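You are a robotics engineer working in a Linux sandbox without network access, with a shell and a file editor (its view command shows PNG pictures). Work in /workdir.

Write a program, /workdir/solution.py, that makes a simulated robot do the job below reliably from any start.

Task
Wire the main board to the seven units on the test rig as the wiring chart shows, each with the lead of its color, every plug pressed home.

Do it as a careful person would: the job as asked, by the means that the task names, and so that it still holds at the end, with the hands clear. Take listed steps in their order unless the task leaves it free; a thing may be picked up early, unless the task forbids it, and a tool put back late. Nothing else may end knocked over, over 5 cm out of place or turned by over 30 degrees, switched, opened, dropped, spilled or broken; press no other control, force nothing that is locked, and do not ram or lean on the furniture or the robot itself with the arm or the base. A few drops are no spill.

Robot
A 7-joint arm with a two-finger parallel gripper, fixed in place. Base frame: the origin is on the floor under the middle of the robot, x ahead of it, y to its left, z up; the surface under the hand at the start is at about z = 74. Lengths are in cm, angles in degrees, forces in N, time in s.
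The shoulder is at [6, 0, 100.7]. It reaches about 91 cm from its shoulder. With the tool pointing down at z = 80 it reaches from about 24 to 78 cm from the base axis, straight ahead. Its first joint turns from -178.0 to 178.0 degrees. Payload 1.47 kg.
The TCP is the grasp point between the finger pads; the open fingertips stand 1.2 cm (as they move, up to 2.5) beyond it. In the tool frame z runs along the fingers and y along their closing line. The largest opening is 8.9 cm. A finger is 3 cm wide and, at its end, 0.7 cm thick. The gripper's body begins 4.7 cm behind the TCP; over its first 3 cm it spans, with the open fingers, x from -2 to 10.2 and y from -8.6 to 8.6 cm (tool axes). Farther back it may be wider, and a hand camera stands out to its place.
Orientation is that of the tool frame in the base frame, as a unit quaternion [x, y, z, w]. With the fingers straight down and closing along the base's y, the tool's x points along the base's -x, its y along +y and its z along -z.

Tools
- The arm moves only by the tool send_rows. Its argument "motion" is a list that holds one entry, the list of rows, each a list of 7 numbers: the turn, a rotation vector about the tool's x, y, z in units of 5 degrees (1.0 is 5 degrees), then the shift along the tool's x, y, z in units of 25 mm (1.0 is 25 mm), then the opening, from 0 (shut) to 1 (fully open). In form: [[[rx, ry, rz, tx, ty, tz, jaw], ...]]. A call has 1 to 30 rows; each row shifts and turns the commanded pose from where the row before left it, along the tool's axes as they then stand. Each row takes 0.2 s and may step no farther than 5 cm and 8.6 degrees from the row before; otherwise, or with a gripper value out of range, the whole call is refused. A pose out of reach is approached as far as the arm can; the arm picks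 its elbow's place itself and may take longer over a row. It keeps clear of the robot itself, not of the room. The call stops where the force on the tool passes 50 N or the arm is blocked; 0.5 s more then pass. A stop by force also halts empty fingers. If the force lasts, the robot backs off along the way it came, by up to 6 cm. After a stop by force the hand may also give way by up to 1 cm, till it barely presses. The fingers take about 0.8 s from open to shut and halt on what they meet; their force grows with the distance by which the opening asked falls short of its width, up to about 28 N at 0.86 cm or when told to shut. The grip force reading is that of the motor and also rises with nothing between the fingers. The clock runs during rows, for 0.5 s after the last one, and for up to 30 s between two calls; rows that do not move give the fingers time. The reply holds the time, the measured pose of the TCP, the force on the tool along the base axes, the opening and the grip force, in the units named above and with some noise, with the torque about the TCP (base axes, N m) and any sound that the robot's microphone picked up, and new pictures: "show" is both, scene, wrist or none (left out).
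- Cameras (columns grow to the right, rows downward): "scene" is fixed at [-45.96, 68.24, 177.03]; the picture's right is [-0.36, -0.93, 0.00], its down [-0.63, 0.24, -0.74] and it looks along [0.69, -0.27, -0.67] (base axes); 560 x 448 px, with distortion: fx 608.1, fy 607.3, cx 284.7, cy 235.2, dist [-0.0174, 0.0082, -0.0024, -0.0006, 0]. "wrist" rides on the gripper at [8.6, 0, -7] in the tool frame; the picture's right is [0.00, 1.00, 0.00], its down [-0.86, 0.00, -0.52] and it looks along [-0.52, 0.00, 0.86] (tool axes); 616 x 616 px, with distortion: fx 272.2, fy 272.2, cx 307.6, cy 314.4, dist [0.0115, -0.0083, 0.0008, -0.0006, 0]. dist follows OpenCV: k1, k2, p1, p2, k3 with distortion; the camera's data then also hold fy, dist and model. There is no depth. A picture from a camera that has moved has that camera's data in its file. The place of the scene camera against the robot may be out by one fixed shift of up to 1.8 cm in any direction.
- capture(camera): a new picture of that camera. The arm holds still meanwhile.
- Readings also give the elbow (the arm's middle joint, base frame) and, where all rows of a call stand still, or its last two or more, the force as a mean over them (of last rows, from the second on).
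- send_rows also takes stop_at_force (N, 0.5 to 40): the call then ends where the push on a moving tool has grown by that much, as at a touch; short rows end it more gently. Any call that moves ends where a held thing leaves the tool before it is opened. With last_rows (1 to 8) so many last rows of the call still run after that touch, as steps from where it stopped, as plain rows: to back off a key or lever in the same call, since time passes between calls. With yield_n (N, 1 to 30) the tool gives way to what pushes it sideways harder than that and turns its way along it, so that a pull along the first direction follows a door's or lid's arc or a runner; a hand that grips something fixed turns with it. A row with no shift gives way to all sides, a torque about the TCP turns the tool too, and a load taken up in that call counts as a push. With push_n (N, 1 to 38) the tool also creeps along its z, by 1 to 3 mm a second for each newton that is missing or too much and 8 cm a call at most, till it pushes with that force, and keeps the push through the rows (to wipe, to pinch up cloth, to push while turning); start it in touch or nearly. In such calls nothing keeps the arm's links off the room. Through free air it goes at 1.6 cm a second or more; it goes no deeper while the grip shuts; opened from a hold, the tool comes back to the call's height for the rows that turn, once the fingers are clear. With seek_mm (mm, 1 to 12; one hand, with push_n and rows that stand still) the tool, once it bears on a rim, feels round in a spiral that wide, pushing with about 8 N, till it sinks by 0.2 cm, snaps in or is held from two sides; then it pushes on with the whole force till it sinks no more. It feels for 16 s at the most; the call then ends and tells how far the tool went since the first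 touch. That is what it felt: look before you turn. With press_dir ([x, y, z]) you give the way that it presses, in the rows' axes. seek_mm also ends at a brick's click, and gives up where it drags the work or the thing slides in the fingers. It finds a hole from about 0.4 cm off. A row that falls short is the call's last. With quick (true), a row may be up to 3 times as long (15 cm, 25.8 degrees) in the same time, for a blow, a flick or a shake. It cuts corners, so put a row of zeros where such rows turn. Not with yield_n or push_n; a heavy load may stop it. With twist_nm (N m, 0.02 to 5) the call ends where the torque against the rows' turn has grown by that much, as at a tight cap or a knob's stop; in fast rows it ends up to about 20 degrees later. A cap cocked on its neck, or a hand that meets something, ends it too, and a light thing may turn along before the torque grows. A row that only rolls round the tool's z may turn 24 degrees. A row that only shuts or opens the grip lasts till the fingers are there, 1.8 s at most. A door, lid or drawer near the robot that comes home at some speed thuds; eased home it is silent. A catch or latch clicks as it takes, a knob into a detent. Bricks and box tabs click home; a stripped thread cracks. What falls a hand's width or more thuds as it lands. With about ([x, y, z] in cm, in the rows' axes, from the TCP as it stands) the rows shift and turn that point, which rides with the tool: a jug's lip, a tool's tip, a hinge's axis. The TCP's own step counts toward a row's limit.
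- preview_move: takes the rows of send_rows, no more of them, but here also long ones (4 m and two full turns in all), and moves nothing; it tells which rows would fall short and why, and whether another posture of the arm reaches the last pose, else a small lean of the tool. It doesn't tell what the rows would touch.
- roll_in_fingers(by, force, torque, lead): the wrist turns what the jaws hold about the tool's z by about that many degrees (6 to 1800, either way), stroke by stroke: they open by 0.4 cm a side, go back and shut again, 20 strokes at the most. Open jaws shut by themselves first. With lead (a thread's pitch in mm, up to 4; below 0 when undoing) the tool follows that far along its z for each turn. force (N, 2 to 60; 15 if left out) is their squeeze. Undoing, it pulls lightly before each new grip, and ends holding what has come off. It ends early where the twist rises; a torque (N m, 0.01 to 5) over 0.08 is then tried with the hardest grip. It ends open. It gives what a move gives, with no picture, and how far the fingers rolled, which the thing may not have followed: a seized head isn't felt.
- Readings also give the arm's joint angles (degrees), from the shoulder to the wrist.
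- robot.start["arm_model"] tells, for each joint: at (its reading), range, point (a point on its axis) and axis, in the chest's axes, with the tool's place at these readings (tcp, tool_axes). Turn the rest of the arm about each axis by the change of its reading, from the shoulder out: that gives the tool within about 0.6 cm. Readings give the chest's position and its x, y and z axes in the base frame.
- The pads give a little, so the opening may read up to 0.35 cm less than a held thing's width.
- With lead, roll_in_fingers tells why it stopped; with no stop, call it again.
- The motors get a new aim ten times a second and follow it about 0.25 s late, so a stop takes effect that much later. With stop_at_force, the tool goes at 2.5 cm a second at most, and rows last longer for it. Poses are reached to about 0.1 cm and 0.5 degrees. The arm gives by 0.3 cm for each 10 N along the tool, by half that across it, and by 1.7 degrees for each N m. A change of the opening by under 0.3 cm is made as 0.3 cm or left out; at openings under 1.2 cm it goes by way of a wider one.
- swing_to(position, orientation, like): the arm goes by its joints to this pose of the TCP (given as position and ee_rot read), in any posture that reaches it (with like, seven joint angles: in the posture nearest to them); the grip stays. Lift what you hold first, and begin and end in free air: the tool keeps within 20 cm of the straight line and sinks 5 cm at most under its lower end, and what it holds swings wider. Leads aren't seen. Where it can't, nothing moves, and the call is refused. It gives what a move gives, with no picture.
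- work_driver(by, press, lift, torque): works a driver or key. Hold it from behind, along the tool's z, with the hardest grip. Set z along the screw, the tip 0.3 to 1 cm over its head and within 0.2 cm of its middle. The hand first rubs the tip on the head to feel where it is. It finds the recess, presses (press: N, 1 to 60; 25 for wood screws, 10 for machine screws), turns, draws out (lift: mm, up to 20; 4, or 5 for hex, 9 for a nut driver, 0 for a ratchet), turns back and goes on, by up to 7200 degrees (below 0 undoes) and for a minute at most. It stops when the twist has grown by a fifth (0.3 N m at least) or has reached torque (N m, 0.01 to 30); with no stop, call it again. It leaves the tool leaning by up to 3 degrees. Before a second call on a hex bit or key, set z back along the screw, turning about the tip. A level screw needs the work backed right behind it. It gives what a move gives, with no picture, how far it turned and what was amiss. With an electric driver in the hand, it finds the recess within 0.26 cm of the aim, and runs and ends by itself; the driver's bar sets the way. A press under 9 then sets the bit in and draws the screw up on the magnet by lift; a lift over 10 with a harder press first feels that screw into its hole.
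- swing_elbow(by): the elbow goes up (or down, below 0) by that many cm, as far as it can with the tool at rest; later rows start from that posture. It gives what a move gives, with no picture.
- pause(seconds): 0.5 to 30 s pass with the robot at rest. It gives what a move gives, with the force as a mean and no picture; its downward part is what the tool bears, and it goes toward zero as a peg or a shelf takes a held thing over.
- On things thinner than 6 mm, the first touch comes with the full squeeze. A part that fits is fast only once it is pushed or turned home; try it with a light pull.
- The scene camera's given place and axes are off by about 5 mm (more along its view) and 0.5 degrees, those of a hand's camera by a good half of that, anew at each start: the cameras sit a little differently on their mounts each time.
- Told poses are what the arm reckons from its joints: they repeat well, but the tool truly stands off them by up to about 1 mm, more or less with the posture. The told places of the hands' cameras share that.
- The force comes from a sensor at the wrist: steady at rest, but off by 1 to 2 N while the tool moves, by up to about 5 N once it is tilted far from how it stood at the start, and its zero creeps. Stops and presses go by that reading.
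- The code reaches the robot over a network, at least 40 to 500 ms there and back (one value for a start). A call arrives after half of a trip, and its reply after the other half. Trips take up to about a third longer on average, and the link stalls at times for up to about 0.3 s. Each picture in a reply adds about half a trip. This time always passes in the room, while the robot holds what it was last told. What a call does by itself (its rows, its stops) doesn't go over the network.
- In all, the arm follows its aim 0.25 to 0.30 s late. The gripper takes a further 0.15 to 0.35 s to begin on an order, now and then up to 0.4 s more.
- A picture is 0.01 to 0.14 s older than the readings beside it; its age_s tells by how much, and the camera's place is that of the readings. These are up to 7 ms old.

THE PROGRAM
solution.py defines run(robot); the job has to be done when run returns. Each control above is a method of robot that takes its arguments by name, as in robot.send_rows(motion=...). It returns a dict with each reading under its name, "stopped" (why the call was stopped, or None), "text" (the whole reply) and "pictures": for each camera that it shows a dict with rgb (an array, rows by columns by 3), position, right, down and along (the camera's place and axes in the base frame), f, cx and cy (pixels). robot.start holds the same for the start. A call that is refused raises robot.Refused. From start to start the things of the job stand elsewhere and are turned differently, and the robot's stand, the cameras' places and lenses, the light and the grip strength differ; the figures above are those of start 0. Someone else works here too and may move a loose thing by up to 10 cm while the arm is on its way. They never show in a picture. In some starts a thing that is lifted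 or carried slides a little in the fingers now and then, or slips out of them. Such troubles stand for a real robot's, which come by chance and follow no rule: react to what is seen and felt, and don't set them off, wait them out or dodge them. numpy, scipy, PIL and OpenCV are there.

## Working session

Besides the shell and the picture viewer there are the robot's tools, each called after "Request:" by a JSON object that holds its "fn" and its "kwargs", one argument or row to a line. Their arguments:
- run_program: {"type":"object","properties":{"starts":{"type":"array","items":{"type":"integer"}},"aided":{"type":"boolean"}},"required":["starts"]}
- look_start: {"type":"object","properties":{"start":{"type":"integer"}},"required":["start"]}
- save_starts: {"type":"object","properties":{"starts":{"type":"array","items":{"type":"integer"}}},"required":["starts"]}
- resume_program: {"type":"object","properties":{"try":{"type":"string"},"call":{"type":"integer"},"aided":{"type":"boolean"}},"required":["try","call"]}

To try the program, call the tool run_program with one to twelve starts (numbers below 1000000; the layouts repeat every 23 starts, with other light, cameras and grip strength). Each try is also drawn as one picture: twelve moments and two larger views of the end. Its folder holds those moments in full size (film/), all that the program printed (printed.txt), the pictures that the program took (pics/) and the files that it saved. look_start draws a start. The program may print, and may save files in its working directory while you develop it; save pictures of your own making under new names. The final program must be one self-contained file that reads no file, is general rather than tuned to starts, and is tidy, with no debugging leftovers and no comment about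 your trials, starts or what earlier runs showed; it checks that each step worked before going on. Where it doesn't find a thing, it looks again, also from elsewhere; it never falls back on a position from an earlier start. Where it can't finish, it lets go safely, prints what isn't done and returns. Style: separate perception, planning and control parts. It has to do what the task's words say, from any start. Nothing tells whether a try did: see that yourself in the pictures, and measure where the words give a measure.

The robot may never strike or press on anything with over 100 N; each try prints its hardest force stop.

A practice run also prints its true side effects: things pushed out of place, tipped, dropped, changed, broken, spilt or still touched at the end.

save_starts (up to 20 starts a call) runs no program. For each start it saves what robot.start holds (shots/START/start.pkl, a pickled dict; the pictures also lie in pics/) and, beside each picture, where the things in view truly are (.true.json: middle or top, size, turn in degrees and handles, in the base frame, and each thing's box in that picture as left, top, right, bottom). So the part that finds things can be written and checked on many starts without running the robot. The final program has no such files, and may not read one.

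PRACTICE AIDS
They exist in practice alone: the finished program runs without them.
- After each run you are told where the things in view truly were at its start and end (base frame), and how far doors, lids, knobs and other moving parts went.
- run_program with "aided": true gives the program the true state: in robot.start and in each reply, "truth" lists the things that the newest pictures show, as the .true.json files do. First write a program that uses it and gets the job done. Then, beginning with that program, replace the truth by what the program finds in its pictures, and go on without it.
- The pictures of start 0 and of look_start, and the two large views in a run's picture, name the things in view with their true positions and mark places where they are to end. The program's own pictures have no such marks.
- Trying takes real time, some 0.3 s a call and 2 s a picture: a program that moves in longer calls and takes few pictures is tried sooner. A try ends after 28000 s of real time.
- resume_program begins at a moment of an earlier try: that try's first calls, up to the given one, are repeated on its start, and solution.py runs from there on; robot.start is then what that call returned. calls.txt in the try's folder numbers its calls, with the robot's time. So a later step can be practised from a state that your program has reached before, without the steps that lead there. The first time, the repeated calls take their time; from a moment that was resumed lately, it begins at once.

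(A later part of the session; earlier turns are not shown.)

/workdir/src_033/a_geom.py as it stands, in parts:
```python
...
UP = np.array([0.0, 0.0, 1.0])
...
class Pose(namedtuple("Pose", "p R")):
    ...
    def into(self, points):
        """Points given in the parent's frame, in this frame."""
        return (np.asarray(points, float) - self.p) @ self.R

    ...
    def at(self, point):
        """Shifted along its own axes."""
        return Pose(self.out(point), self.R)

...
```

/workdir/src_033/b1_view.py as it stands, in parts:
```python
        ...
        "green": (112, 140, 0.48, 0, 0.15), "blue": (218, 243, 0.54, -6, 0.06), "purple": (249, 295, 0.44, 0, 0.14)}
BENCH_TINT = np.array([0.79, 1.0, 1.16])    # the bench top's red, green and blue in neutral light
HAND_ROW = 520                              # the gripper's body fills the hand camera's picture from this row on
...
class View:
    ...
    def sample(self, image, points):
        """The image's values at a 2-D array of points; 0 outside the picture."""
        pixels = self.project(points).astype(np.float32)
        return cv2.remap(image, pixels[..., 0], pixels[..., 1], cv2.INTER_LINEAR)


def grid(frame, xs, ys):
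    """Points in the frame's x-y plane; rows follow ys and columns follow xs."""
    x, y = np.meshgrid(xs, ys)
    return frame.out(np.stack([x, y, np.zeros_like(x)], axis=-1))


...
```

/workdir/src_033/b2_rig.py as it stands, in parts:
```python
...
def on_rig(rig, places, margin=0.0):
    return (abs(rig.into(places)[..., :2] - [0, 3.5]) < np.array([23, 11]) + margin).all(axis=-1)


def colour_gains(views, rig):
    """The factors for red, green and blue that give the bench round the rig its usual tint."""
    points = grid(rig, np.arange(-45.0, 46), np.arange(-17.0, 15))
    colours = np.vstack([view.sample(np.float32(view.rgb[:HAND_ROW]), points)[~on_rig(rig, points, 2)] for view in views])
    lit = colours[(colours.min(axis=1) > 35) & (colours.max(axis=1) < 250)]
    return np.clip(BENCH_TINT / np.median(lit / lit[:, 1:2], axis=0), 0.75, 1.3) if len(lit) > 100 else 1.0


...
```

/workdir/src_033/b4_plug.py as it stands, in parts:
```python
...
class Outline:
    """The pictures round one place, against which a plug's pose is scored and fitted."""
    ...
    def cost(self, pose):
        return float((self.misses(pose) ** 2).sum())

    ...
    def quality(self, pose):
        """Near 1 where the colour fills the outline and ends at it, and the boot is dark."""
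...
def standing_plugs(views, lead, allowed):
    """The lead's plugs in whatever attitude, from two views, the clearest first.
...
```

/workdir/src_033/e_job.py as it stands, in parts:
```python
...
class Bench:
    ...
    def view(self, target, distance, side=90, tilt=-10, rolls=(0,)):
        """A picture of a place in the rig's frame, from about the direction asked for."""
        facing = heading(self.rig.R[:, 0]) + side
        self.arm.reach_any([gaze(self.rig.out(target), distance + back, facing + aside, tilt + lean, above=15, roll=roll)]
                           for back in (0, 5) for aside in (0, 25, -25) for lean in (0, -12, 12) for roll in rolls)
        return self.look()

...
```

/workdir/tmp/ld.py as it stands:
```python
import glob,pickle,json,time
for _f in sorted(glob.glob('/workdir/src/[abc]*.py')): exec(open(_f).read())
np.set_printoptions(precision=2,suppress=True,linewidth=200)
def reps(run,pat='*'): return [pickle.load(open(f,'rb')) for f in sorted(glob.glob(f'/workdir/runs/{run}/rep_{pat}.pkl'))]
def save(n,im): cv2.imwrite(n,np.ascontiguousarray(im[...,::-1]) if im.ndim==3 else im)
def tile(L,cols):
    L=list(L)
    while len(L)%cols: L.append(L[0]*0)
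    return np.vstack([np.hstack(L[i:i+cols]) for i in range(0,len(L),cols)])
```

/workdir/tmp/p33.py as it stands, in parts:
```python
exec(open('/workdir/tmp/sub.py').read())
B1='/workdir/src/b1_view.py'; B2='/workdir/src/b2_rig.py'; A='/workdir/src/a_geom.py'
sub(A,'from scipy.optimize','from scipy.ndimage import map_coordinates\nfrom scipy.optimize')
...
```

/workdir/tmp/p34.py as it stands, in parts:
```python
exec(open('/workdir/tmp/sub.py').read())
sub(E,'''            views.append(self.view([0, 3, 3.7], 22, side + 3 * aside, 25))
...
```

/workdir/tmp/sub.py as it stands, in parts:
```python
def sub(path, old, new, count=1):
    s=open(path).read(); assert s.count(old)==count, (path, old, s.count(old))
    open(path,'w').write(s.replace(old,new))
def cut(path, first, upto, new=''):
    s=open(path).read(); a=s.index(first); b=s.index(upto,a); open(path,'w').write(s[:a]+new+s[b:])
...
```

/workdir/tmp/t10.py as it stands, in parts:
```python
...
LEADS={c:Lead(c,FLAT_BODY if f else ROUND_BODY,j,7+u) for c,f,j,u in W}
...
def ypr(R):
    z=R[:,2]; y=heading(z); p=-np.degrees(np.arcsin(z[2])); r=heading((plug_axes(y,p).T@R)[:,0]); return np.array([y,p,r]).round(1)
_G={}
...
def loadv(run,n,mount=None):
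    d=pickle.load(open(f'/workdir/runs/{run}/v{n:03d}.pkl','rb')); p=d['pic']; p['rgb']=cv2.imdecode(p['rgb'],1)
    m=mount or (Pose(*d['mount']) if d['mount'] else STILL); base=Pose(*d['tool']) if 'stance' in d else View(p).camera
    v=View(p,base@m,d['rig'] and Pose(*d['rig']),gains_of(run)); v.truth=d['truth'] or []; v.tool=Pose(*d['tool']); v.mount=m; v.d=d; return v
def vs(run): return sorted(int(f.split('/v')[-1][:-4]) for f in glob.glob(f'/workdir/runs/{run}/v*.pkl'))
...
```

```bash
cd /workdir && cat src/b2_rig.py src/b4_plug.py
```

```text
# ---------------------------------------------------------------- perception: the rig

# The rig's frame: origin on the bench under J4, x along the row toward J7, y toward the units.
# The board's sockets come first, from J1 on; then the units' sockets, in the same direction.
COUNT = 7
SOCKETS = np.array([[3.6 * (i - 3), 0.0, 3.8] for i in range(COUNT)] +
                   [[6.4 * (i - 3), 6.8, 3.4] for i in range(COUNT)])
PATCH_PITCH = 0.05
# Points on the edges of the fully open fingers that the hand camera sees against the background, in the tool frame.
FINGER_OUTLINE = np.vstack([np.linspace(first, last, count) * [1, side, 1] for side in (1, -1) for first, last, count in (
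    ([1.528, 5.173, -0.4], [1.528, 5.173, 0.8], 5), ([1.528, 4.722, 1.063], [1.528, 5.023, 1.063], 4),
    ([-1.0, 4.422, 1.054], [1.0, 4.422, 1.054], 6), ([-1.372, 4.422, -1.2], [-1.372, 4.422, 0.7], 6))])


def on_rig(rig, places, margin=0.0):
    return (abs(rig.into(places)[..., :2] - [0, 3.5]) < np.array([23, 11]) + margin).all(axis=-1)


def colour_gains(views, rig):
    """The factors for red, green and blue that give the bench round the rig its usual tint."""
    points = grid(rig, np.arange(-45.0, 46), np.arange(-17.0, 15))
    colours = np.vstack([view.sample(np.float32(view.rgb[:HAND_ROW]), points)[~on_rig(rig, points, 2)] for view in views])
    lit = colours[(colours.min(axis=1) > 35) & (colours.max(axis=1) < 250)]
    return np.clip(BENCH_TINT / np.median(lit / lit[:, 1:2], axis=0), 0.75, 1.3) if len(lit) > 100 else 1.0


def grey(view):
    return view.rgb.astype(np.float32).mean(axis=2)


def peak(scores):
    """The column and row of the highest score, to a fraction of a pixel, and that score."""
    _, best, _, (col, row) = cv2.minMaxLoc(scores)
    place = np.array([col, row], float)
    if 0 < col < scores.shape[1] - 1 and 0 < row < scores.shape[0] - 1:
        for axis, (a, b) in enumerate((scores[row, [col - 1, col + 1]], scores[[row - 1, row + 1], col])):
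            place[axis] += 0.5 * (a - b) / min(a - 2 * best + b, -1e-9)
    return place, best


def align_row(view, rig):
    """The rig's frame, refined by the row of white sockets, and how well they match."""
    pitch, reach = 0.1, 4.0
    xs, ys = np.arange(-13.2, 13.25, pitch), np.arange(-1.8, 1.85, pitch)
    x, y = np.meshgrid((xs + 1.8) % 3.6 - 1.8, ys)
    pattern = (np.maximum(abs(x), abs(y)) < 1.25) & (np.hypot(x, y) > 0.4) & (abs(xs) < 12.2)
    whiteness = view.rgb.min(axis=2).astype(np.float32)
    found = []
    for angle in np.arange(-7.0, 7.1, 1.0):
        frame = rig @ Pose(UP * SOCKETS[0, 2], turn(UP, angle))
        flat = view.sample(whiteness, grid(frame, np.arange(xs[0] - reach, xs[-1] + reach, pitch),
                                           np.arange(ys[0] - reach, ys[-1] + reach, pitch)))
        place, score = peak(cv2.matchTemplate(flat, pattern.astype(np.float32), cv2.TM_CCOEFF_NORMED))
        found.append((Pose(frame.out(np.r_[place * pitch - reach, -SOCKETS[0, 2]]), frame.R), score))
    return max(found, key=lambda item: item[1])


def mouth_pattern(on_board, slot):
    """What a socket's mouth looks like: dark in white on the board, a bright rim in black at a unit."""
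    x, y = np.meshgrid(*[np.arange(-0.95, 0.96, PATCH_PITCH)] * 2)
    beyond = np.maximum(abs(x) - 0.33, abs(y) - 0.72) if slot else np.hypot(x, y) - 0.34
    pattern = beyond > 0 if on_board else np.where(beyond > 0.06, 0.35, np.where(beyond > -0.03, 1.0, 0.0))
    return cv2.GaussianBlur(pattern.astype(np.float32), (0, 0), 1.2)


def spot_mouths(view, rig, reach):
    """For each socket mouth seen near its expected place: its number, its pixel and whether it is a slot."""
    image, spots = grey(view), []
    steps = np.arange(-0.95 - reach, 0.96 + reach, PATCH_PITCH)
    for index, place in enumerate(SOCKETS):
        frame = rig @ Pose(place, np.eye(3))
        if view.scale(frame.p) < 9:
            continue
        patch = view.sample(image, grid(frame, steps, steps))
        matches = [peak(cv2.matchTemplate(patch, mouth_pattern(index < COUNT, slot), cv2.TM_CCOEFF_NORMED))
                   for slot in (False, True)]
        slot = bool(matches[1][1] > matches[0][1])
        shift, score = matches[slot]
        if score > (0.8 if index < COUNT else 0.55):
            spots.append((index, view.project(frame.out(np.r_[shift * PATCH_PITCH - reach, 0])), slot))
    return spots


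def finger_distances(views):
    """For each quarter pixel, its distance from the outline of the open fingers, which alone are dark in all views."""
    image = np.max([grey(view)[:HAND_ROW] for view in views], axis=0)
    dark, light = np.percentile(image[340:460, 100:516], (3, 60))
    large = cv2.resize(image, None, fx=4, fy=4, interpolation=cv2.INTER_CUBIC)
    fingers = cv2.morphologyEx(np.uint8(large < dark + 0.42 * (light - dark)), cv2.MORPH_OPEN, disc(8))
    outside, inside = (cv2.distanceTransform(mask, cv2.DIST_L2, cv2.DIST_MASK_PRECISE) for mask in (1 - fingers, fingers))
    return (outside - inside) / 4


def calibrate(views, stances, kinematics, rig, mount):
    """Measures the rig's frame, the camera's pose in the tool frame and the offsets of the joints' readings.

    They are fitted to the sockets' mouths in views from different stances and to the outline of the fingers.
    Also returns each socket's balance of votes for being a slot, and how many views agree with the result."""
    # How far each unknown may be off, in cm or degrees: mount, joints, the outline's blur, each stance by itself.
    spreads = np.r_[0.25, 0.25, 0.5, [0.25] * 3, [0.15] * 7, 0.3, np.tile([0.025] * 3 + [0.04] * 3, len(views))]
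    distances = finger_distances(views)

    def small(x):
        return Pose(x[:3], from_rotvec(np.radians(x[3:6])))

    def apply(x):
        frame, camera, offsets = rig @ Pose(x[:3], turn(UP, x[3])), mount @ small(x[4:]), x[10:17]
        for view, stance, error in zip(views, stances, x[18:].reshape(-1, 6)):
            view.camera = kinematics.true_pose(stance, offsets) @ small(error) @ camera
        return frame, camera, offsets

    def residuals(x, trust):
        frame, camera, _ = apply(x)
        misses = [view.project(frame.out(SOCKETS[index])) - pixel for view, index, pixel, _ in spots]
        edges = map_coordinates(distances, 4 * views[0].project(FINGER_OUTLINE, camera).T[::-1] + 1.5, order=1, mode="nearest")
        return np.r_[np.ravel(misses) / 0.2, trust * (edges - x[17]) / 0.3, x[4:] / spreads, (frame.p[2] - BENCH_Z) / 0.05]

    x = np.zeros(4 + len(spreads))
    for reach, trust in ((0.9, 0.0), (0.7, 1.0), (0.4, 1.0)):
        frame = apply(x)[0]
        spots = [(view, *spot) for view in views for spot in spot_mouths(view, frame, reach)]
        x = least_squares(residuals, x, args=(trust,), loss="soft_l1", f_scale=2.5, x_scale=0.1, max_nfev=60).x
    frame, camera, offsets = apply(np.r_[x[:18], 0 * x[18:]])
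    good = [(view, index, slot) for view, index, pixel, slot in spots
            if np.linalg.norm(view.project(frame.out(SOCKETS[index])) - pixel) < 3]
    slots = [sum(1 if slot else -1 for _, index, slot in good if index == i) for i in range(len(SOCKETS))]
    return frame, camera, offsets, slots, sum(sum(spot[0] is view for spot in good) >= 5 for view in views)


# ---------------------------------------------------------------- perception: plugs and leads

# A plug's frame: origin in the middle of its body, z toward its pin, y across its wider faces.
ROUND_BODY, FLAT_BODY = np.array([0.7, 0.7, 1.2]), np.array([0.6, 0.9, 1.2])
PIN_LENGTH, BOOT_LENGTH = 0.9, 0.9
# The motions that a fit may use, as shifts along and turns about the plug's own axes.
ANY_WAY = np.eye(6)
IN_SOCKET = np.array([[0, 0, 1, 0, 0, 0], [0, 1.5, 0, 1, 0, 0], [-1.5, 0, 0, 0, 1, 0], [0, 0, 0, 0, 0, 1]])

Lead = namedtuple("Lead", "colour body board unit")


def likeness(view, colour):
    """How much each pixel looks like a lead's plastic, from 0 to 1."""
    hue, saturation, value = np.moveaxis(view.hsv, 2, 0)
    if colour != "white":
        low, high, least, drift, fade = HUES[colour]
        if colour == "green":       # its shaded faces have the hue of the main board
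            high = high + 20 * view.plain
        return (ramp(abs(wrap(hue - (low + high) / 2 - drift * ramp(value, 0.6, 1.0))) - (high - low) / 2, 3, -3)
                * ramp(saturation - least + fade * ramp(value, 0.3, 0.75), -0.1, 0.1) * ramp(value, 0.04, 0.08))
    bench = hue_mask(view.hsv, 185, 220, 0.1).astype(np.float32) + 1e-6
    around = cv2.blur(np.dstack([saturation * bench, value * bench, bench]), (61, 61))
    tint, shine = around[..., 0] / around[..., 2], around[..., 1] / around[..., 2]
    bluish = abs(wrap(hue - 205)) < 70
    return (ramp(saturation / np.where(bluish, np.clip(tint, 0.12, 0.4), 0.4), 0.65, 0.35)
            * ramp(value / (shine + 1e-3), 0.3, 0.5)).astype(np.float32)


def darkness(view):
    """How much each pixel looks like a plug's black boot, from 0 to 1."""
    value = view.hsv[..., 2]
    around = cv2.morphologyEx(value, cv2.MORPH_CLOSE, np.ones((31, 31), np.uint8))
    return ramp(value / np.clip(around, 0.1, 0.6), 0.55, 0.2)


def coverage(rgb, alike, pitch):
    """The share of each pixel that a plug covers, from the mix of its colour with the bench's."""
    inner = cv2.erode(np.uint8(alike > 0.8), disc(round(0.2 / pitch))) > 0
    if min(inner.sum(), (alike < 0.2).sum()) < 3:
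        return alike
    colours = [np.median(rgb[inner], axis=0), np.median(rgb[alike < 0.2], axis=0)]
    own, bench = np.moveaxis(np.maximum(rgb @ np.linalg.pinv(colours), 0), 2, 0)
    share = np.maximum(own / (own + bench + 0.03), own / np.maximum(cv2.dilate(own, disc(round(0.2 / pitch))), 0.4))
    return ramp(share, 0.25, 0.75) * cv2.dilate(alike, disc(round(0.45 / pitch)))


def ray_gap(origins, rays, half):
    """By how much each ray passes outside a box round the origin; below 0 where it goes through."""
    a, b = [1, 2, 0], [2, 0, 1]
    first, second = rays[a], rays[b]
    gaps = abs(origins[a] * second - origins[b] * first) - half[a, None] * abs(second) - half[b, None] * abs(first)
    return (gaps / np.sqrt(first ** 2 + second ** 2 + 1e-9)).max(axis=0)


class Outline:
    """The pictures round one place, against which a plug's pose is scored and fitted."""

    def __init__(self, views, lead, centre, pitch):
        self.lead, self.pitch = lead, pitch
        steps = np.arange(-2.9, 2.91, pitch)
        parts = []
        for view in views:
            points = grid(Pose(centre, axes(centre - view.camera.p, view.camera.R[:, 0])), steps, steps)
            blur = 0.5 * pitch * view.scale(centre)
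            layers, rgb = (view.sample(cv2.GaussianBlur(image, (0, 0), blur), points)
                           for image in (view.layers(lead.colour), np.float32(view.rgb) / 255))
            if pitch < 0.1 and lead.colour != "white":
                layers[..., 0] += layers[..., 3] * (coverage(rgb, layers[..., 0].copy(), pitch) - layers[..., 0])
            rays = unit(points.reshape(-1, 3) - view.camera.p)
            soft = np.hypot(0.7 * pitch, 0.8 / view.scale(centre))
            parts.append(np.column_stack([layers.reshape(-1, 4), rays, np.tile(np.r_[view.camera.p, soft], (len(rays), 1))]))
        table = np.vstack(parts)
        table = table[table[:, 2] > 0.99].T.astype(np.float32)
        self.colour, self.dark, _, self.plain = table[:4]
        self.rays, self.origins, self.soft = table[4:7], table[7:10], table[10]

    def draw(self, pose):
        """Where a plug in this pose shows its colour, its boot and its pin, and each ray's gap to its body."""
        R, body = pose.R.T.astype(np.float32), self.lead.body
        origins, rays = R @ (self.origins - pose.p[:, None].astype(np.float32)), R @ self.rays

        def cover(along, half, rounding):
            gap = ray_gap(origins - np.float32([[0], [0], [along]]), rays, np.float32(half) - rounding) - rounding
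            return 0.5 - 0.5 * np.tanh(gap / (1.2 * self.soft)), gap

        shell, gap = cover(0, body, 0.25)
        boot = cover(-body[2] - BOOT_LENGTH / 2, [0.33, 0.33, BOOT_LENGTH / 2], 0.25)[0]
        pin = cover(body[2] + PIN_LENGTH / 2, [*np.where(body[:2] > 0.8, 0.6, 0.2), PIN_LENGTH / 2], 0.12)[0]
        cord = cover(-body[2] - BOOT_LENGTH - 0.5, [0.2, 0.2, 0.6], 0.15)[0]
        boot = boot * (1 - np.where(origins[2] > -body[2], shell, cord * (origins[2] < -body[2] - BOOT_LENGTH)))
        pin = pin * (1 - shell * (origins[2] < body[2]))
        return np.maximum(shell * (1 - pin), cord) * (1 - boot), boot, pin, gap

    def misses(self, pose):
        """Colour missing inside the body, colour beyond it before the bare bench, and light on the boot."""
        shell, boot, pin, _ = self.draw(pose)
        excused = np.maximum(1 - self.plain, pin) if self.lead.colour == "white" else 0.7 * (1 - self.plain)
        colour = (shell - self.colour) * np.where(shell < self.colour, 1 - excused, 1)
        return self.pitch * np.r_[colour, 0.7 * np.maximum(boot - self.dark, 0)]

    def cost(self, pose):
        return float((self.misses(pose) ** 2).sum())

    def fit(self, pose, freedom, rounds, height=None):
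        """The best pose near this one; with `height`, its lowest point stays that far over the bench."""
        def nudged(step):
            moved = pose @ Pose(step[:3], from_rotvec(step[3:]))
            return moved if height is None else moved.moved(UP * (height - hover(self.lead, moved)))

        for _ in range(rounds):
            misses = self.misses(nudged(np.zeros(6)))
            slopes = np.array([self.misses(nudged(0.02 * step)) - misses for step in freedom]) / 0.02
            pose = nudged(-np.linalg.solve(slopes @ slopes.T + 0.02 * np.eye(len(freedom)), slopes @ misses) @ freedom)
        return pose

    def quality(self, pose):
        """Near 1 where the colour fills the outline and ends at it, and the boot is dark."""
        shell, boot, _, gap = self.draw(pose)
        inside, ring = (shell > 0.8) & (gap < 0), ((gap > 0.15) & (gap < 0.5)) * (0.1 + self.plain)
        if inside.sum() * self.pitch ** 2 < 1.0:
            return 0.0
        pale = ((boot > 0.6) * (1 - self.dark)).sum() / ((boot > 0.6).sum() + 0.1 / self.pitch ** 2)
        return float(self.colour[inside].mean() - (self.colour * ring).sum() / (ring.sum() + 1e-3) - 0.3 * pale)


def hover(lead, plug):
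    """How high a plug's lowest point is over the bench."""
    slopes = abs(plug.R[2])
    body, tip = slopes @ lead.body, -plug.R[2, 2] * (lead.body[2] + PIN_LENGTH) + 0.15
    return plug.p[2] - max(body, tip) - BENCH_Z


def plug_axes(yaw, pitch=0.0, roll=0.0):
    """A plug that points along a heading, dipped by `pitch`; without roll its x is up."""
    return axes(level(yaw), UP) @ turn([0, 1, 0], -pitch) @ turn(UP, roll)


def dip_of(plug):
    return float(-np.degrees(np.arcsin(np.clip(plug.R[2, 2], -1, 1))))


def sliding(plug, tipping=False):
    """A plug's motions over the bench: two level shifts, a turn about the vertical and maybe a change of its dip."""
    turns = [UP, level(heading(plug.R[:, 2]) + 90)][:1 + tipping] @ plug.R
    return np.block([[plug.R[:2], np.zeros((2, 3))], [np.zeros_like(turns), turns]])


def fit_lying(view, lead, centre):
    """The pose of a plug that lies flat near a place, and its quality."""
    rough = Outline([view], lead, centre, 0.2)
    guesses = sorted((Pose(centre, plug_axes(yaw)) for yaw in range(0, 360, 20)), key=rough.cost)
    best = min((rough.fit(guess, sliding(guess), 5) for guess in guesses[:2]), key=rough.cost)
    fine = Outline([view], lead, best.p, 0.09)
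    pose = fine.fit(best, sliding(best), 5)
    return pose, fine.quality(pose)


def settled(outline, plug):
    """A plug on the bench mostly lies level across, and often along too: the plainest pose that fits about as well."""
    dip, options = dip_of(plug), [(plug, 0.45)]
    for roll, tipping in itertools.product((0, 90), (False, True)):
        if (outline.lead.body is FLAT_BODY and abs(dip) < 45) if tipping else -12 < dip < 6:
            guess = Pose(plug.p, plug_axes(heading(plug.R[:, 2]), tipping * dip, roll))
            options.append((outline.fit(guess, sliding(guess, tipping), 5, 0.0), 0.15 * tipping))
    return min(options, key=lambda option: outline.cost(option[0]) + option[1])[0]


def fit_standing(views, lead, centre):
    """The pose of a plug in whatever attitude near a place, and its quality."""
    rough = Outline(views, lead, centre, 0.2)
    guesses = sorted((Pose(centre, plug_axes(*angles))
                      for angles in itertools.product(range(0, 360, 20), (0, 30, 60), (0, 45, 90, 135))), key=rough.cost)
    pose = min((rough.fit(guess, ANY_WAY, 5) for guess in guesses[:10]), key=lambda fit: rough.cost(fit) + max(fit.R[2, 2], 0))
    fine = Outline(views, lead, pose.p, 0.09)
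    pose = fine.fit(pose, ANY_WAY, 4)
    height = 0.0 if hover(lead, pose) < 0.35 else None
    pose = min((fine.fit(pose.turned(UP, roll), ANY_WAY, 6, height) for roll in (0, 45, 90, 135)), key=fine.cost)
    if height is not None:
        pose = settled(fine, pose)
    return pose, fine.quality(pose)


def follow_plug(view, lead, plug, width):
    """A known plug's pose after a small shift over the bench; None if it no longer shows there.

    `width` is the size of its body along the pose's y."""
    lead = lead._replace(body=np.array([lead.body[:2].sum() - width / 2, width / 2, lead.body[2]]))
    pose = plug
    for pitch in (0.25, 0.09):
        outline = Outline([view], lead, pose.p, pitch)
        pose = outline.fit(pose, sliding(pose), 5, hover(lead, plug))
    return pose if outline.quality(pose) > 0.45 and np.linalg.norm(pose.p - plug.p) < 1.5 else None


def presence(views, lead, socket, seat, mouths):
    """How clearly a plug shows in its socket; well below 0 where it doesn't, or the socket's bare mouth does.

    A white plug stands out poorly from the board's white sockets."""
    rough, fine = (Outline(views, lead, seat.p, pitch) for pitch in (0.2, 0.1))
    pose = fine.fit(min((rough.fit(seat.turned(UP, roll), IN_SOCKET, 3)
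                         for roll in ((0,) if lead.body is FLAT_BODY else (0, 30, 60))), key=rough.cost), IN_SOCKET, 5)
    return fine.quality(pose) + 0.3 * (lead.colour == "white" and socket < COUNT) - mouths.count((socket, lead.body is FLAT_BODY))


def blobs(view, lead, z):
    """The pixels at which something of the lead's colour and of a plug's size shows, about at height z."""
    shown, dark = np.moveaxis(np.uint8(view.layers(lead.colour)[..., :2] > [0.5, 0.2]), 2, 0)
    boots = dark & cv2.morphologyEx(shown, cv2.MORPH_CLOSE, disc(6)) & (view.plain > 0.5)
    depth = cv2.distanceTransform(shown | boots, cv2.DIST_L2, 5)
    peaks = (depth >= cv2.dilate(depth, disc(5))) & (depth > 1.9)
    if not peaks.any():
        return []
    pixels = np.argwhere(peaks)[:, ::-1]
    scales = view.scale(view.on_level(pixels, z))
    radii = depth[peaks] / scales
    found = []
    for index in np.argsort(-radii):
        pixel, scale = pixels[index], scales[index]
        if 0.42 < radii[index] < 1.7 and all(np.linalg.norm(pixel - other) > 1.8 * scale for other in found):
            near = np.argwhere(depth > 0.6 * radii[index] * scale)[:, ::-1]
            found.append(near[np.linalg.norm(near - pixel, axis=1) < 1.5 * scale].mean(axis=0))
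    return found


def crossing(first, first_ray, second, second_ray):
    """The point at which two rays come nearest, and how far apart they are there."""
    depths = np.linalg.lstsq(np.column_stack([first_ray, -second_ray]), second - first, rcond=None)[0]
    a, b = first + depths[0] * first_ray, second + depths[1] * second_ray
    return (a + b) / 2, float(np.linalg.norm(a - b))


def lying_plugs(view, lead, allowed):
    """The lead's plugs that one view shows on the bench, the clearest first."""
    found = []
    for pixel in blobs(view, lead, BENCH_Z + 0.7):
        place = view.on_level([pixel], BENCH_Z + lead.body[0])[0]
        if allowed(place, view):
            found.append(fit_lying(view, lead, place))
    return distinct(found, 0.6)


def standing_plugs(views, lead, allowed):
    """The lead's plugs in whatever attitude, from two views, the clearest first.

    Parts of the rig can look much like a plug, so one that lies there has to show more clearly."""
    rays = [[view.rays([pixel])[0] for pixel in blobs(view, lead, BENCH_Z + 1.2)] for view in views]
    found = []
    for first, second in itertools.product(*rays):
        place, miss = crossing(views[0].camera.p, first, views[1].camera.p, second)
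        if miss < 0.8 and -0.3 < place[2] - BENCH_Z < 10 and all(allowed(place, view) for view in views):
            found.append(fit_standing(views, lead, place))
    return distinct([(pose, quality - 0.17 * on_rig(views[0].rig, pose.p))
                     for pose, quality in found if allowed(pose.p, views[0])], 0.55)


def distinct(found, least):
    kept = []
    for pose, quality in sorted(found, key=lambda item: -item[1]):
        if quality > least and all(np.linalg.norm(pose.p - other.p) > 1.5 for other in kept):
            kept.append(pose)
    return kept[:2]


def foreign(view, others, points):
    """How much each of these points looks like one of the other leads, leaving aside the grey fringes of things."""
    shown = [cv2.morphologyEx(view.layers(other.colour)[..., 0], cv2.MORPH_OPEN,
                              np.ones((2, 2) if other.colour == "white" else (1, 1))) for other in others]
    return np.max([view.sample(image, points) for image in shown] + [0 * points[..., 0]], axis=0)


def crowded(view, plug, others):
    """Whether another lead lies where the fingers would come down beside this plug."""
    floor = Pose(np.r_[plug.p[:2], BENCH_Z + 0.3], axes(UP, plug.R[:, 2]))
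    return foreign(view, others, grid(floor, np.arange(-1.8, 0.8, 0.1), np.arange(-2.3, 2.31, 0.1))).mean() > 0.025


def buried_length(view, lead, ends, others):
    """For how many cm other leads lie over the cord between these two plugs."""
    pitch = 0.15
    first, last = (end.out([0, 0, -2.2]) * [1, 1, 0] + UP * (BENCH_Z + 0.25) for end in ends)
    points = grid(Pose(first, axes(UP, last - first)), np.arange(0, np.linalg.norm(last - first) + pitch, pitch),
                  np.arange(-60, 61) * pitch)
    own = view.sample(view.layers(lead.colour), points)[..., 0]
    rows = np.arange(len(own))
    bends = 0.05 * (rows[:, None] - rows) ** 2.0
    cost, buried = 0.3 * abs(rows - 60.0), np.zeros(len(rows))
    for shown, covered in zip(own.T, np.maximum(foreign(view, others, points) - own, 0).T):
        origin = np.argmin(cost + bends, axis=1)
        cost, buried = cost[origin] + bends[rows, origin] + 1 - shown, buried[origin] + covered * pitch
    return float(buried[np.argmin(cost + 0.3 * abs(rows - 60.0))])
```

```bash
cd /workdir && cat tmp/t10.py; cat tmp/t138.py; cat tmp/t142.py; cat tmp/dev.py; cat tmp/sub.py; cat tmp/ev.py
```

```text
exec(open('/workdir/tmp/ld.py').read())
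W=[('blue',0,0,1),('red',0,1,0),('purple',1,2,4),('yellow',0,3,3),('white',1,4,2),('green',1,5,6),('orange',0,6,5)]
LEADS={c:Lead(c,FLAT_BODY if f else ROUND_BODY,j,7+u) for c,f,j,u in W}
def overlay(view,lead,pose,h=2.9,size=240):
    c=view.project(pose.p); s=view.scale(pose.p)*h; k=size/(2*s)
    M=np.array([[k,0,size/2-k*c[0]],[0,k,size/2-k*c[1]]]); im=cv2.warpAffine(view.rgb,M,(size,size),flags=cv2.INTER_CUBIC)
    C=np.array(list(itertools.product((-1,1),repeat=3))); P=view.project(pose.out(C*lead.body))@M[:,:2].T+M[:,2]
    for i,j in itertools.combinations(range(8),2):
        if abs(C[i]-C[j]).sum()==2: cv2.line(im,tuple(P[i].round().astype(int).tolist()),tuple(P[j].round().astype(int).tolist()),(0,255,255),1)
    P=view.project(pose.out([[0,0,1.2],[0,0,2.2]]))@M[:,:2].T+M[:,2]; cv2.line(im,*[tuple(p.round().astype(int).tolist()) for p in P],(255,0,255),1)
    return im
def ypr(R):
    z=R[:,2]; y=heading(z); p=-np.degrees(np.arcsin(z[2])); r=heading((plug_axes(y,p).T@R)[:,0]); return np.array([y,p,r]).round(1)
_G={}
def gains_of(run):
    if run not in _G:
        _G[run]=1.0; V=vs(run); w=loadv(run,V[5]); views=[loadv(run,V[i],w.mount) for i in (0,2,3)]
        _G[run]=colour_gains(views,w.rig)
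    return _G[run]
def loadv(run,n,mount=None):
    d=pickle.load(open(f'/workdir/runs/{run}/v{n:03d}.pkl','rb')); p=d['pic']; p['rgb']=cv2.imdecode(p['rgb'],1)
    m=mount or (Pose(*d['mount']) if d['mount'] else STILL); base=Pose(*d['tool']) if 'stance' in d else View(p).camera
    v=View(p,base@m,d['rig'] and Pose(*d['rig']),gains_of(run)); v.truth=d['truth'] or []; v.tool=Pose(*d['tool']); v.mount=m; v.d=d; return v
def vs(run): return sorted(int(f.split('/v')[-1][:-4]) for f in glob.glob(f'/workdir/runs/{run}/v*.pkl'))
def layer_ov(view,lead,pose,size=240):
    import copy; v=copy.copy(view); L=view.layers(lead.colour); v.rgb=(np.dstack([L[...,0],L[...,0],np.maximum(L[...,0],L[...,1])])*255).astype(np.uint8); return overlay(v,lead,pose,size=size)
exec(open('/workdir/tmp/t10.py').read())
L=[]; lead=LEADS['white']; run='034_start65'
for a,b in ((80,83),(96,99),(146,149)):
    V=vs(run); a,b=[max(k for k in V if k<=n) for n in (a,b)]
    views=[loadv(run,a),loadv(run,b)]; rig=views[0].rig
    P=standing_plugs(views,lead,lambda p,v:np.linalg.norm(rig.into(p)[:2]-[-13,-12.7])<4)[0]
    fine=Outline(views,lead,P.p,0.09); g=Pose(P.p,plug_axes(heading(P.R[:,2]),0,0)); F=fine.fit(g,sliding(g),8,0.0)
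    print(rig.into(P.p),ypr(P.R),fine.cost(P),fine.quality(P),'flat',rig.into(F.p),fine.cost(F),fine.quality(F))
    for v in views: L+=[overlay(v,lead,P,size=260),layer_ov(v,lead,P,260),layer_ov(v,lead,F,260)]
save('tmp/a.png',tile(L,6))
run='034_start59'
save('tmp/b.png',np.hstack([cv2.resize(loadv(run,n).rgb[270:520,210:410],None,fx=2.5,fy=2.5,interpolation=cv2.INTER_CUBIC) for n in (362,367,378)]))
exec(open('/workdir/tmp/t10.py').read())
for run,n,col,pl,others in (('034_start58',213,'purple',(37.4,16.8,85),0),('034_start63',37,'white',(-22.5,20.4,80),0),('034_start63',263,'purple',(39.7,15,96),0),('034_start65',568,'purple',(36.1,14.5,106),0)):
    v=loadv(run,n); rig=v.rig; room=Room(); furnish(room,rig); room=in_detail(room,rig); lead=LEADS[col]
    for c,l in LEADS.items():
        if c!=col:
            for i,p in enumerate(lying_plugs(v,l,lambda p,v:not on_rig(rig,p))): put_plug(room,(c,i),l,p); print('  ',c,rig.into(p.p).round(1))
    P=rig@Pose(np.array([*pl[:2],0.6]),plug_axes(pl[2]))
    for g in grips(lead,P,to_plug_in(P,0),room)[:4]: print(run,'lean %.0f'%np.degrees(np.arctan2(g.hold.R[2,2],-g.hold.R[0,2])),g.opening,g.hold.out([-1.5,0,2.45])[0].round(2))
    T=P@hold(1.2,68); f=FINGER+[0,1.7,0,0]; S=np.vstack([HAND+[0,0,0,.2],f,f*[1,-1,1,1]])
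    for k,b in room.boxes.items():
        g=Room({k:b}).box_gap(T.out(S[:,:3]))-S[:,3]
        if g.min()<0.3: print('    hits',k,g.min().round(2),S[g.argmin()])
    print('   bench',(T.out(S[:,:3])[:,2]-74-S[:,3]).min())


# ---- practice instrumentation (never part of the final file)
import pickle as _pk, time as _time
np.set_printoptions(precision=2,suppress=True,linewidth=220)
_S=dict(t=0,truth=[],job=None,n=0,call=0,press=None)
def _ypr(R):
    z=R[:,2]; y=heading(z); p=-np.degrees(np.arcsin(z[2])); r=heading((plug_axes(y,p).T@R)[:,0]); return np.array([y,p,r]).round(0)
def _pl(P):
    r=_S['job'].bench.rig; P=r.inverse()@P; return f'{P.p.round(1)} {_ypr(P.R)}'
def _log(*a):
    s=f"[{_S['call']} {_S['t']:.0f}s] "+' '.join(str(x) for x in a)
    open('log.txt','a').write(s+'\n')
def _truth(colour,P):
    c=[t for t in _S['truth'] if t['name']==colour+' plug']
    if not c: return ''
    t=min(c,key=lambda t:np.linalg.norm(t['centre']-P.p)); y=_ypr(P.R)
    return f"| err {P.into(t['centre'])} dpitch {90-t['tilt']-y[1]:.0f}"
_CAP=1900; _EXTRA=False
class _Over(BaseException): pass
class _Rob:
    def __init__(s,r): s.r=r; s.start=r.start; s.Refused=r.Refused
    def __getattr__(s,n):
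        def f(**k):
            if n=='preview_move':
                rep=s.r.preview_move(**k)
                if 'short' in rep['text']: _log('  preview',rep['text'][:150])
                return rep
            _S['call']+=1
            if _S['t']>_CAP: raise _Over()
            try: rep=getattr(s.r,n)(**k)
            except s.r.Refused as e:
                _log('REFUSED',n,str(e)[:150],np.round(k.get('like',[]))); _S['call']-=1; raise
            _S['t']=rep.get('time',_S['t']); _S['last']=rep
            if rep.get('truth') is not None and rep.get('pictures'): _S['truth']=rep['truth']
            if n=='capture':
                _S['n']+=1; p=dict(rep['pictures'][k['camera']]); p['rgb']=cv2.imencode('.png',p['rgb'])[1]
                j=_S['job']; b=j.bench; _pk.dump(dict(pic=p,truth=rep.get('truth'),mount=b.mount and tuple(b.mount),rig=b.rig and tuple(b.rig),tool=tuple(j.arm.pose),stance=(j.arm.q,tuple(j.arm.stance.tool)),offsets=j.arm.offsets,gains=b.gains,
                    seated={k:tuple(v) for k,v in b.seated.items()},grip=j.hand.grip and (tuple(j.hand.grip.hold),j.hand.grip.width)),open(f"v{_S['call']:03d}.pkl",'wb'))
            elif n=='swing_to':
                off=np.abs(np.array(rep['joint angles'])-k['like']).max().round()
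                if off>12 or rep.get('stopped'): _log('  swing',np.round(k['like']),'off',off,rep.get('stopped'))
            if _S['press'] is not None and 'mean force' in rep: _S['press'].append((rep['position'][2],rep['mean force'][2],(rep.get('heard') or '')+('r%+.0f'%(5*k['motion'][0][0][1]) if abs(k['motion'][0][0][1])>.01 else '')))
            elif 'out of reach' in rep['text']: _log('  SHORT',rep['text'].split('out of reach')[1][30:170])
            elif (rep.get('stopped') and 'stop_at_force' not in k) or rep.get('heard'):
                _log('  >',(rep.get('stopped') or '')[:110],'heard',rep.get('heard'),'F',rep.get('ft_force'),'w',rep.get('width'))
            return rep
        return f
def _wrap(cls,name,pre=None,post=None):
    g=getattr(cls,name)
    def f(self,*a,**k):
        if pre: pre(self,*a,**k)
        try: r=g(self,*a,**k)
        except Setback as e:
            if _S['press']: _log('   press',' '.join(f'{z-_S["press"][0][0]:.2f}/{f-_S["press"][0][1]:.0f}{h}' for z,f,h in _S['press'][1:-1])); _S['press']=None; _S['job'].bench.look()
            _S['press']=None
            if not getattr(e,'_l',0): e._l=1; _log('SETBACK',name,str(e)[:200],'w',_S['job'].arm.width,'q',_S['job'].arm.q.round())
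            raise
        if post: post(self,r,*a,**k)
        return r
    setattr(cls,name,f)
def _gr(g): return f'lean {np.degrees(np.arctan2(g.hold.R[2,2],-g.hold.R[0,2])):.0f} w {g.width:.1f} open {g.opening:.1f} tipx {g.hold.out([-1.5,0,FINGER_REACH])[0]:.2f}'
def _inhand(self):
    if 'truth' in _S['last'] or _LOOK: self.bench.look(); return _truth(_S['lead'].colour,self.arm.pose@self.grip.hold.inverse())
    return ''
_LOOK=True
def _pressed(s,r,tip,aim,*a,**k):
    P=_S['press']; _S['press']=None; z0=aim[2]-(s.pose.R@tip)[2]-(s.pose.p-s.stance.tool.p)[2]; _log('   press',' '.join(f'{z-z0:.2f}/{f-P[0][1]:.0f}{h}' for z,f,h in P[1:-1]))
    if not any('snap' in h for _,_,h in P) and (r[0]>0.3 or _S.get('miss',0)<_S['call']-60): _S['miss']=_S['call']; _S['job'].bench.look()
_wrap(Bench,'survey',post=lambda s,r,*a:_log('rig',s.rig.p,round(heading(s.rig.R[:,0]),1),'mount',(s.told_mount.inverse()@s.mount).p,np.degrees(rotvec(s.told_mount.R.T@s.mount.R)),'dq',s.arm.offsets,'grip',_S['last'].get('gripper_force'),''.join(f'{l.colour[0]}{l.unit-7}{"f" if l.body is FLAT_BODY else ""} ' for l in s.leads)))
_wrap(Bench,'scan',post=lambda s,r,spot:_log('scan',spot,' '.join(l.colour+':'+''.join('(%.0f,%.0f%s)'%(*s.rig.into(p.pose.p)[:2],'c'*int(p.crowded)) for p in s.records[l.colour].plugs)+(f'b{s.records[l.colour].buried:.1f}' if s.records[l.colour].buried>.05 else '') for l in s.loose() if any(np.linalg.norm(s.rig.into(p.pose.p)[:2]-spot)<30 for p in s.records[l.colour].plugs))))
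_wrap(Bench,'inspect',post=lambda s,r,lead,*a:_log('  inspect',lead.colour,*((_pl(r),f'h {hover(lead,r):.1f}',_truth(lead.colour,r)) if r else ('NONE',s.rig.into(a[0]).round()))))
_wrap(Bench,'search'); _wrap(Bench,'check',pre=lambda s:_S.update(fits=[]),post=lambda s,r:_log('check',' '.join(_S['fits']),'| out',[k for k in range(14) if k not in s.seated]))
_fs=presence
def presence(views,lead,k,seat,mouths):
    q=_fs(views,lead,k,seat,mouths)
    t=[t for t in _S['truth'] if t['name']==lead.colour+' plug' and np.linalg.norm(t['centre']-seat.p)<1.5]
    _S['fits'].append(f"{lead.colour[:2]}{'JU'[k//7]} {q:.1f}"+(f"({t[0]['centre'][2]-74-SOCKETS[k,2]-1.2+1e-6:.1f})" if t else '')); return q
_wrap(Hand,'take',post=lambda s,r,*a:r or _log('  no grip'))
_wrap(Hand,'take_seated',post=lambda s,r,lead,k,w:_log('  took seated',lead.colour,k,_gr(s.grip),'side',round(attitude(s.bench.rig.inverse()@s.grip.plug)[0]),'width',s.arm.width))
_wrap(Arm,'feel',post=lambda s,r,g,st,f:r and (f>5 or f==3.5) and (_log('  FELT' if f>5 else '  HOOK',_S['job'].bench.rig.into(s.pose.p).round(1),(s.pose.p-g.p),_S['job'].bench.rig.R.T@_S['last']['ft_force']),_S['job'].bench.look()))
_wrap(Arm,'clasp',pre=lambda s,w:_S.update(p0=s.pose),post=lambda s,r,w:_log('  clasp moved',_S['p0'].into(s.pose.p),np.degrees(rotvec(_S['p0'].R.T@s.pose.R)).round(1),_S['last']['ft_force']))
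_wrap(Hand,'grasp',post=lambda s,r,lead,g:_log('  grasped',_gr(s.grip),'width',s.arm.width,'N',_S['last'].get('gripper_force'),_truth(lead.colour,s.grip.plug)))
_wrap(Hand,'carry',post=lambda s,r,w:_log('  carried side',round(attitude(s.bench.rig.inverse()@r)[0]),'w',s.arm.width,_inhand(s)))
_wrap(Arm,'press',pre=lambda *a,**k:_S.update(press=[]),post=_pressed)
_wrap(Hand,'peck',pre=lambda s,*a:s.bench.look(),post=lambda s,r,seat,t:_log('  HOME' if r else '  IN','off',seat.into((s.arm.pose@s.grip.hold.inverse()).out([0,0,2.1]))-[0,0,2.1]))
for _n in ('connect_board','connect_other_end','start_over','lay_down'): _wrap(Job,_n,pre=lambda s,lead,*a,_n=_n:(_S.update(lead=lead),_log('==',_n,lead.colour)))
_wrap(Hand,'press_again',pre=lambda s,lead,k:(_S.update(lead=lead),_log('== press_again',lead.colour)))
_cal=calibrate
def calibrate(views,stances,*a):
    r=_cal(views,stances,*a); sp=[spot_mouths(v,r[0],0.4) for v in views]
    e=map_coordinates(finger_distances(views),4*views[0].project(FINGER_OUTLINE,r[1]).T[::-1]+1.5,order=1,mode='nearest')
    _log('calibrate',[(len(s),round(float(np.median([np.linalg.norm(v.project(r[0].out(SOCKETS[i]))-p) for i,p,_ in s] or [9])),2)) for v,s in zip(views,sp)],'edge %.2f %.2f'%(e.mean(),e.std()),'agree',r[4]); return r
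def run(robot):
    job=Job(_Rob(robot)); _S['job']=job; t=_time.process_time()
    try:
        job.work()
        if _EXTRA: job.bench.doubts={4,int(_S['t'])%7}; job.secure(False); job.secure(True)
    except _Over: print('time cap')
    finally:
        _log('end',sorted(job.bench.seated),'sounds',job.arm.sounds,'cpu',round(_time.process_time()-t)); print('seated',len(job.bench.seated),'time',_S['t'])
def sub(path, old, new, count=1):
    s=open(path).read(); assert s.count(old)==count, (path, old, s.count(old))
    open(path,'w').write(s.replace(old,new))
def cut(path, first, upto, new=''):
    s=open(path).read(); a=s.index(first); b=s.index(upto,a); open(path,'w').write(s[:a]+new+s[b:])
E='/workdir/src/e_job.py'; D='/workdir/src/d_arm.py'; C='/workdir/src/c_plan.py'; K='/workdir/src/c_kin.py'; B4='/workdir/src/b4_plug.py'
import re,sys,glob
for run in sys.argv[1:]:
    out=[];cur='';np_=0;last=None;rock=''
    for l in open(f'/workdir/runs/{run}/log.txt'):
        if not l.startswith('[') or '] ' not in l: continue
        n=l[1:].split()[0]; t=l.split('] ',1)[1].strip(); e=None
        if t.startswith('== '):
            _,k,c=t.split()
            if k.startswith('connect'): cur=c[:2]+('A' if 'board' in k else 'B'); np_=0; side=''; rock=''
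            else: e={'lay_down':'lay','start_over':'OVER','press_again':'AGAIN'}[k]
        elif t.startswith('grasped'): lean=t.split()[2]
        elif t.startswith('carried'): side=f'{lean}/{(int(t.split()[2])+180)%360-180}'
        elif t.startswith('press'): np_+=1; rock='r'*t.count('r-4')
        elif t.startswith('HOME'): out.append(f'{cur}:{side}'+(f'x{np_}' if np_>1 else '')+rock)
        elif t.startswith('IN'): e=f'IN({side},x{np_})'
        elif t.startswith('SETBACK'): e='!'+re.sub(r'.*(not found|squarely|in the way|left the tool|not where|no way on|not go|slipped|limit at \d+|short|no grip|no pose|can be taken|cannot be taken).*',r'\1',t).replace(' ','_')[:20]
        elif t.startswith('>') and ('heard pop' in t or 'thud' in t): e=re.search(r'heard ([a-z, ]+) F',t)[1].replace(' ','').upper()
        elif t.startswith('HOOK'): e='HOOK'
        elif t.startswith('no grip'): e='nogrip'
        elif t.startswith('SHORT'): e='SHORT'
        elif t.startswith('preview'): e='pv'
        elif t.startswith('took'): e='P'+t.split()[3]; cur=''
        elif 'NONE' in t: e='none'
        if e and (cur,e)!=last: out.append(f'{n}.{cur}{e}')
        if e: last=(cur,e)
    print(run[4:],' '.join(out))
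```

```bash
cd /workdir && cat > tmp/t143.py <<'E'
exec(open('/workdir/tmp/t10.py').read())
def plate_gains(views,rig):
    points = grid(rig.at([0, 0, 0.8]), np.r_[-21:-15:0.5, 15.5:21:0.5], np.arange(-5.5, 1, 0.5))
    colours = np.vstack([view.sample(np.float32(view.rgb[:HAND_ROW]), points).reshape(-1,3) for view in views])
    lit = colours[(colours.min(axis=1) > 35) & (colours.max(axis=1) < 250)]
    return np.array([.99,1,.96])/np.median(lit/lit[:,1:2],axis=0) if len(lit) else np.ones(3), len(lit), len(colours), np.median(lit) if len(lit) else 0
for d in sorted(glob.glob('/workdir/runs/03[2-4]_start*'))+sorted(glob.glob('/workdir/runs/02[89]_start*'))+sorted(glob.glob('/workdir/runs/03[01]_start*')):
    run=d.split('/')[-1]; V=vs(run)
    if len(V)<7: continue
    w=loadv(run,V[5]); views=[loadv(run,V[i],w.mount) for i in (0,2,3)]
    print(run,np.round(colour_gains(views,w.rig),2),*plate_gains(views,w.rig))
E
python tmp/t143.py
```

```text
033_start71 [1.01 1.   1.01] [1.   1.   0.99] 740 897 211.2207
033_start76 [1.05 1.   0.96] [1.05 1.   0.97] 748 897 149.55469
034_start58 [1.01 1.   1.  ] [1.01 1.   0.99] 749 897 212.2461
034_start59 [1.02 1.   0.93] [1.   1.   0.94] 750 897 208.0
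034_start60 [0.9  1.   1.13] [0.92 1.   1.08] 754 897 204.93066
034_start61 [1.04 1.   0.99] [1.03 1.   0.98] 754 897 189.7666
034_start62 [1.   1.   1.03] [0.99 1.   1.01] 753 897 188.75586
034_start63 [1.03 1.   0.98] [1.02 1.   0.99] 751 897 158.32324
034_start64 [1.04 1.   0.9 ] [1.02 1.   0.93] 739 897 163.93164
034_start65 [0.94 1.   1.11] [1.   1.   1.02] 734 897 218.83594
034_start66 [1.02 1.   1.01] [1.02 1.   0.99] 746 897 201.7334
034_start67 [1.08 1.   0.91] [1.06 1.   0.92] 749 897 183.19531
034_start68 [0.96 1.   1.02] [0.97 1.   1.03] 750 897 170.11572
034_start93 [1.   1.   1.03] [1.   1.   1.01] 749 897 193.85156
028_start70 [0.97 1.   1.04] [0.98 1.   1.05] 753 897 166.69531
028_start71 [1.   1.   1.01] [1.   1.   0.99] 746 897 220.92627
028_start72 [1.04 1.   0.99] [1.03 1.   0.98] 746 897 192.03125
028_start73 [1.06 1.   0.98] [1.05 1.   0.99] 751 897 177.68262
028_start74 [1.01 1.   0.98] [1.01 1.   0.99] 746 897 178.375
028_start76 [1.05 1.   0.96] [1.05 1.   0.97] 746 897 158.49414
028_start77 [1.04 1.   0.92] [1.04 1.   0.93] 754 897 186.1875
028_start78 [0.93 1.   1.09] [0.98 1.   1.03] 752 897 216.56592
028_start79 [1.04 1.   0.96] [1.03 1.   0.96] 748 897 177.2998
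028_start80 [0.97 1.   1.03] [0.98 1.   1.05] 752 897 168.875
028_start92 [1.01 1.   0.97] [1.02 1.   0.97] 744 897 202.64941
028_start98 [0.97 1.   1.01] [0.97 1.   1.01] 742 897 174.8125
031_start71 [1.   1.   1.01] [1.   1.   0.99] 746 897 211.81348
031_start76 [1.05 1.   0.96] [1.05 1.   0.97] 746 897 149.33594
```

```bash
cd /workdir && cat > tmp/p.py <<'E'
exec(open('/workdir/tmp/sub.py').read())
B1='/workdir/src/b1_view.py'; B2='/workdir/src/b2_rig.py'
cut(B2,'def colour_gains','def grey','''def colour_gains(views, rig):
    """The factors for red, green and blue that give the rig's grey plate, beside the board, its usual tint."""
    points = grid(rig.at(0.8 * UP), np.r_[-21:-15:0.5, 15.5:21:0.5], np.arange(-5.5, 1, 0.5))
    colours = np.vstack([view.sample(np.float32(view.rgb[:HAND_ROW]), points).reshape(-1, 3) for view in views])
    lit = colours[(colours.min(axis=1) > 35) & (colours.max(axis=1) < 250)]
    return np.clip(PLATE_TINT / np.median(lit / lit[:, 1:2], axis=0), 0.75, 1.3) if len(lit) > 100 else 1.0


''')
sub(B1,"BENCH_TINT = np.array([0.79, 1.0, 1.16])    # the bench top's red, green and blue in neutral light","PLATE_TINT = np.array([0.99, 1.0, 0.96])    # the red, green and blue of the rig's plate in neutral light")
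E
python tmp/p.py; cat tmp/ld.py; cat > tmp/t144.py <<'E'
exec(open('/workdir/tmp/t10.py').read())
import re
def old_gains(views, rig):
    points = grid(rig, np.arange(-45.0, 46), np.arange(-17.0, 15))
    colours = np.vstack([view.sample(np.float32(view.rgb[:HAND_ROW]), points)[~on_rig(rig, points, 2)] for view in views])
    lit = colours[(colours.min(axis=1) > 35) & (colours.max(axis=1) < 250)]
    return np.clip(np.array([0.79, 1.0, 1.16]) / np.median(lit / lit[:, 1:2], axis=0), 0.75, 1.3) if len(lit) > 100 else 1.0
new_gains=colour_gains
for run in sys.argv[1:]:
    V=vs(run); log=open(f'runs/{run}/log.txt').read()
    for m in list(re.finditer(r'\[(\d+) \d+s\]   inspect white \[([^\]]*)\]',log))[:4]:
        n=int(m[1]); pl=np.array(m[2].split(),float); a,b=[k for k in V if k<=n][-2:]
        out=[]
        for colour_gains in (old_gains,new_gains):
            _G.clear(); views=[loadv(run,a),loadv(run,b)]; rig=views[0].rig; lead=LEADS['white']
            F=standing_plugs(views,lead,lambda p,v:np.linalg.norm(rig.into(p)[:2]-pl[:2])<4)
            if not F: out.append('NONE'); continue
            P=F[0]; fine=Outline(views,lead,P.p,0.09)
            out.append(f'{rig.into(P.p).round(2)} {ypr(P.R).round()} c{fine.cost(P):.2f} q{fine.quality(P):.2f}')
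        print(run[4:],n,' | '.join(out))
E
(python tmp/t144.py 034_start65 034_start60 034_start64 034_start67 034_start59 034_start58 > tmp/o1 &  python tmp/t144.py 034_start61 034_start62 034_start63 034_start66 034_start68 034_start93 028_start78 > tmp/o2; wait); cat tmp/o1 tmp/o2
```

```text
import glob,pickle,json,time
for _f in sorted(glob.glob('/workdir/src/[abc]*.py')): exec(open(_f).read())
np.set_printoptions(precision=2,suppress=True,linewidth=200)
def reps(run,pat='*'): return [pickle.load(open(f,'rb')) for f in sorted(glob.glob(f'/workdir/runs/{run}/rep_{pat}.pkl'))]
def save(n,im): cv2.imwrite(n,np.ascontiguousarray(im[...,::-1]) if im.ndim==3 else im)
def tile(L,cols):
    L=list(L)
    while len(L)%cols: L.append(L[0]*0)
    return np.vstack([np.hstack(L[i:i+cols]) for i in range(0,len(L),cols)])Traceback (most recent call last):
  File "/workdir/tmp/t144.py", line 9, in <module>
    for run in sys.argv[1:]:
               ^^^
NameError: name 'sys' is not defined. Did you forget to import 'sys'?
Traceback (most recent call last):
  File "/workdir/tmp/t144.py", line 9, in <module>
    for run in sys.argv[1:]:
               ^^^
NameError: name 'sys' is not defined. Did you forget to import 'sys'?
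```

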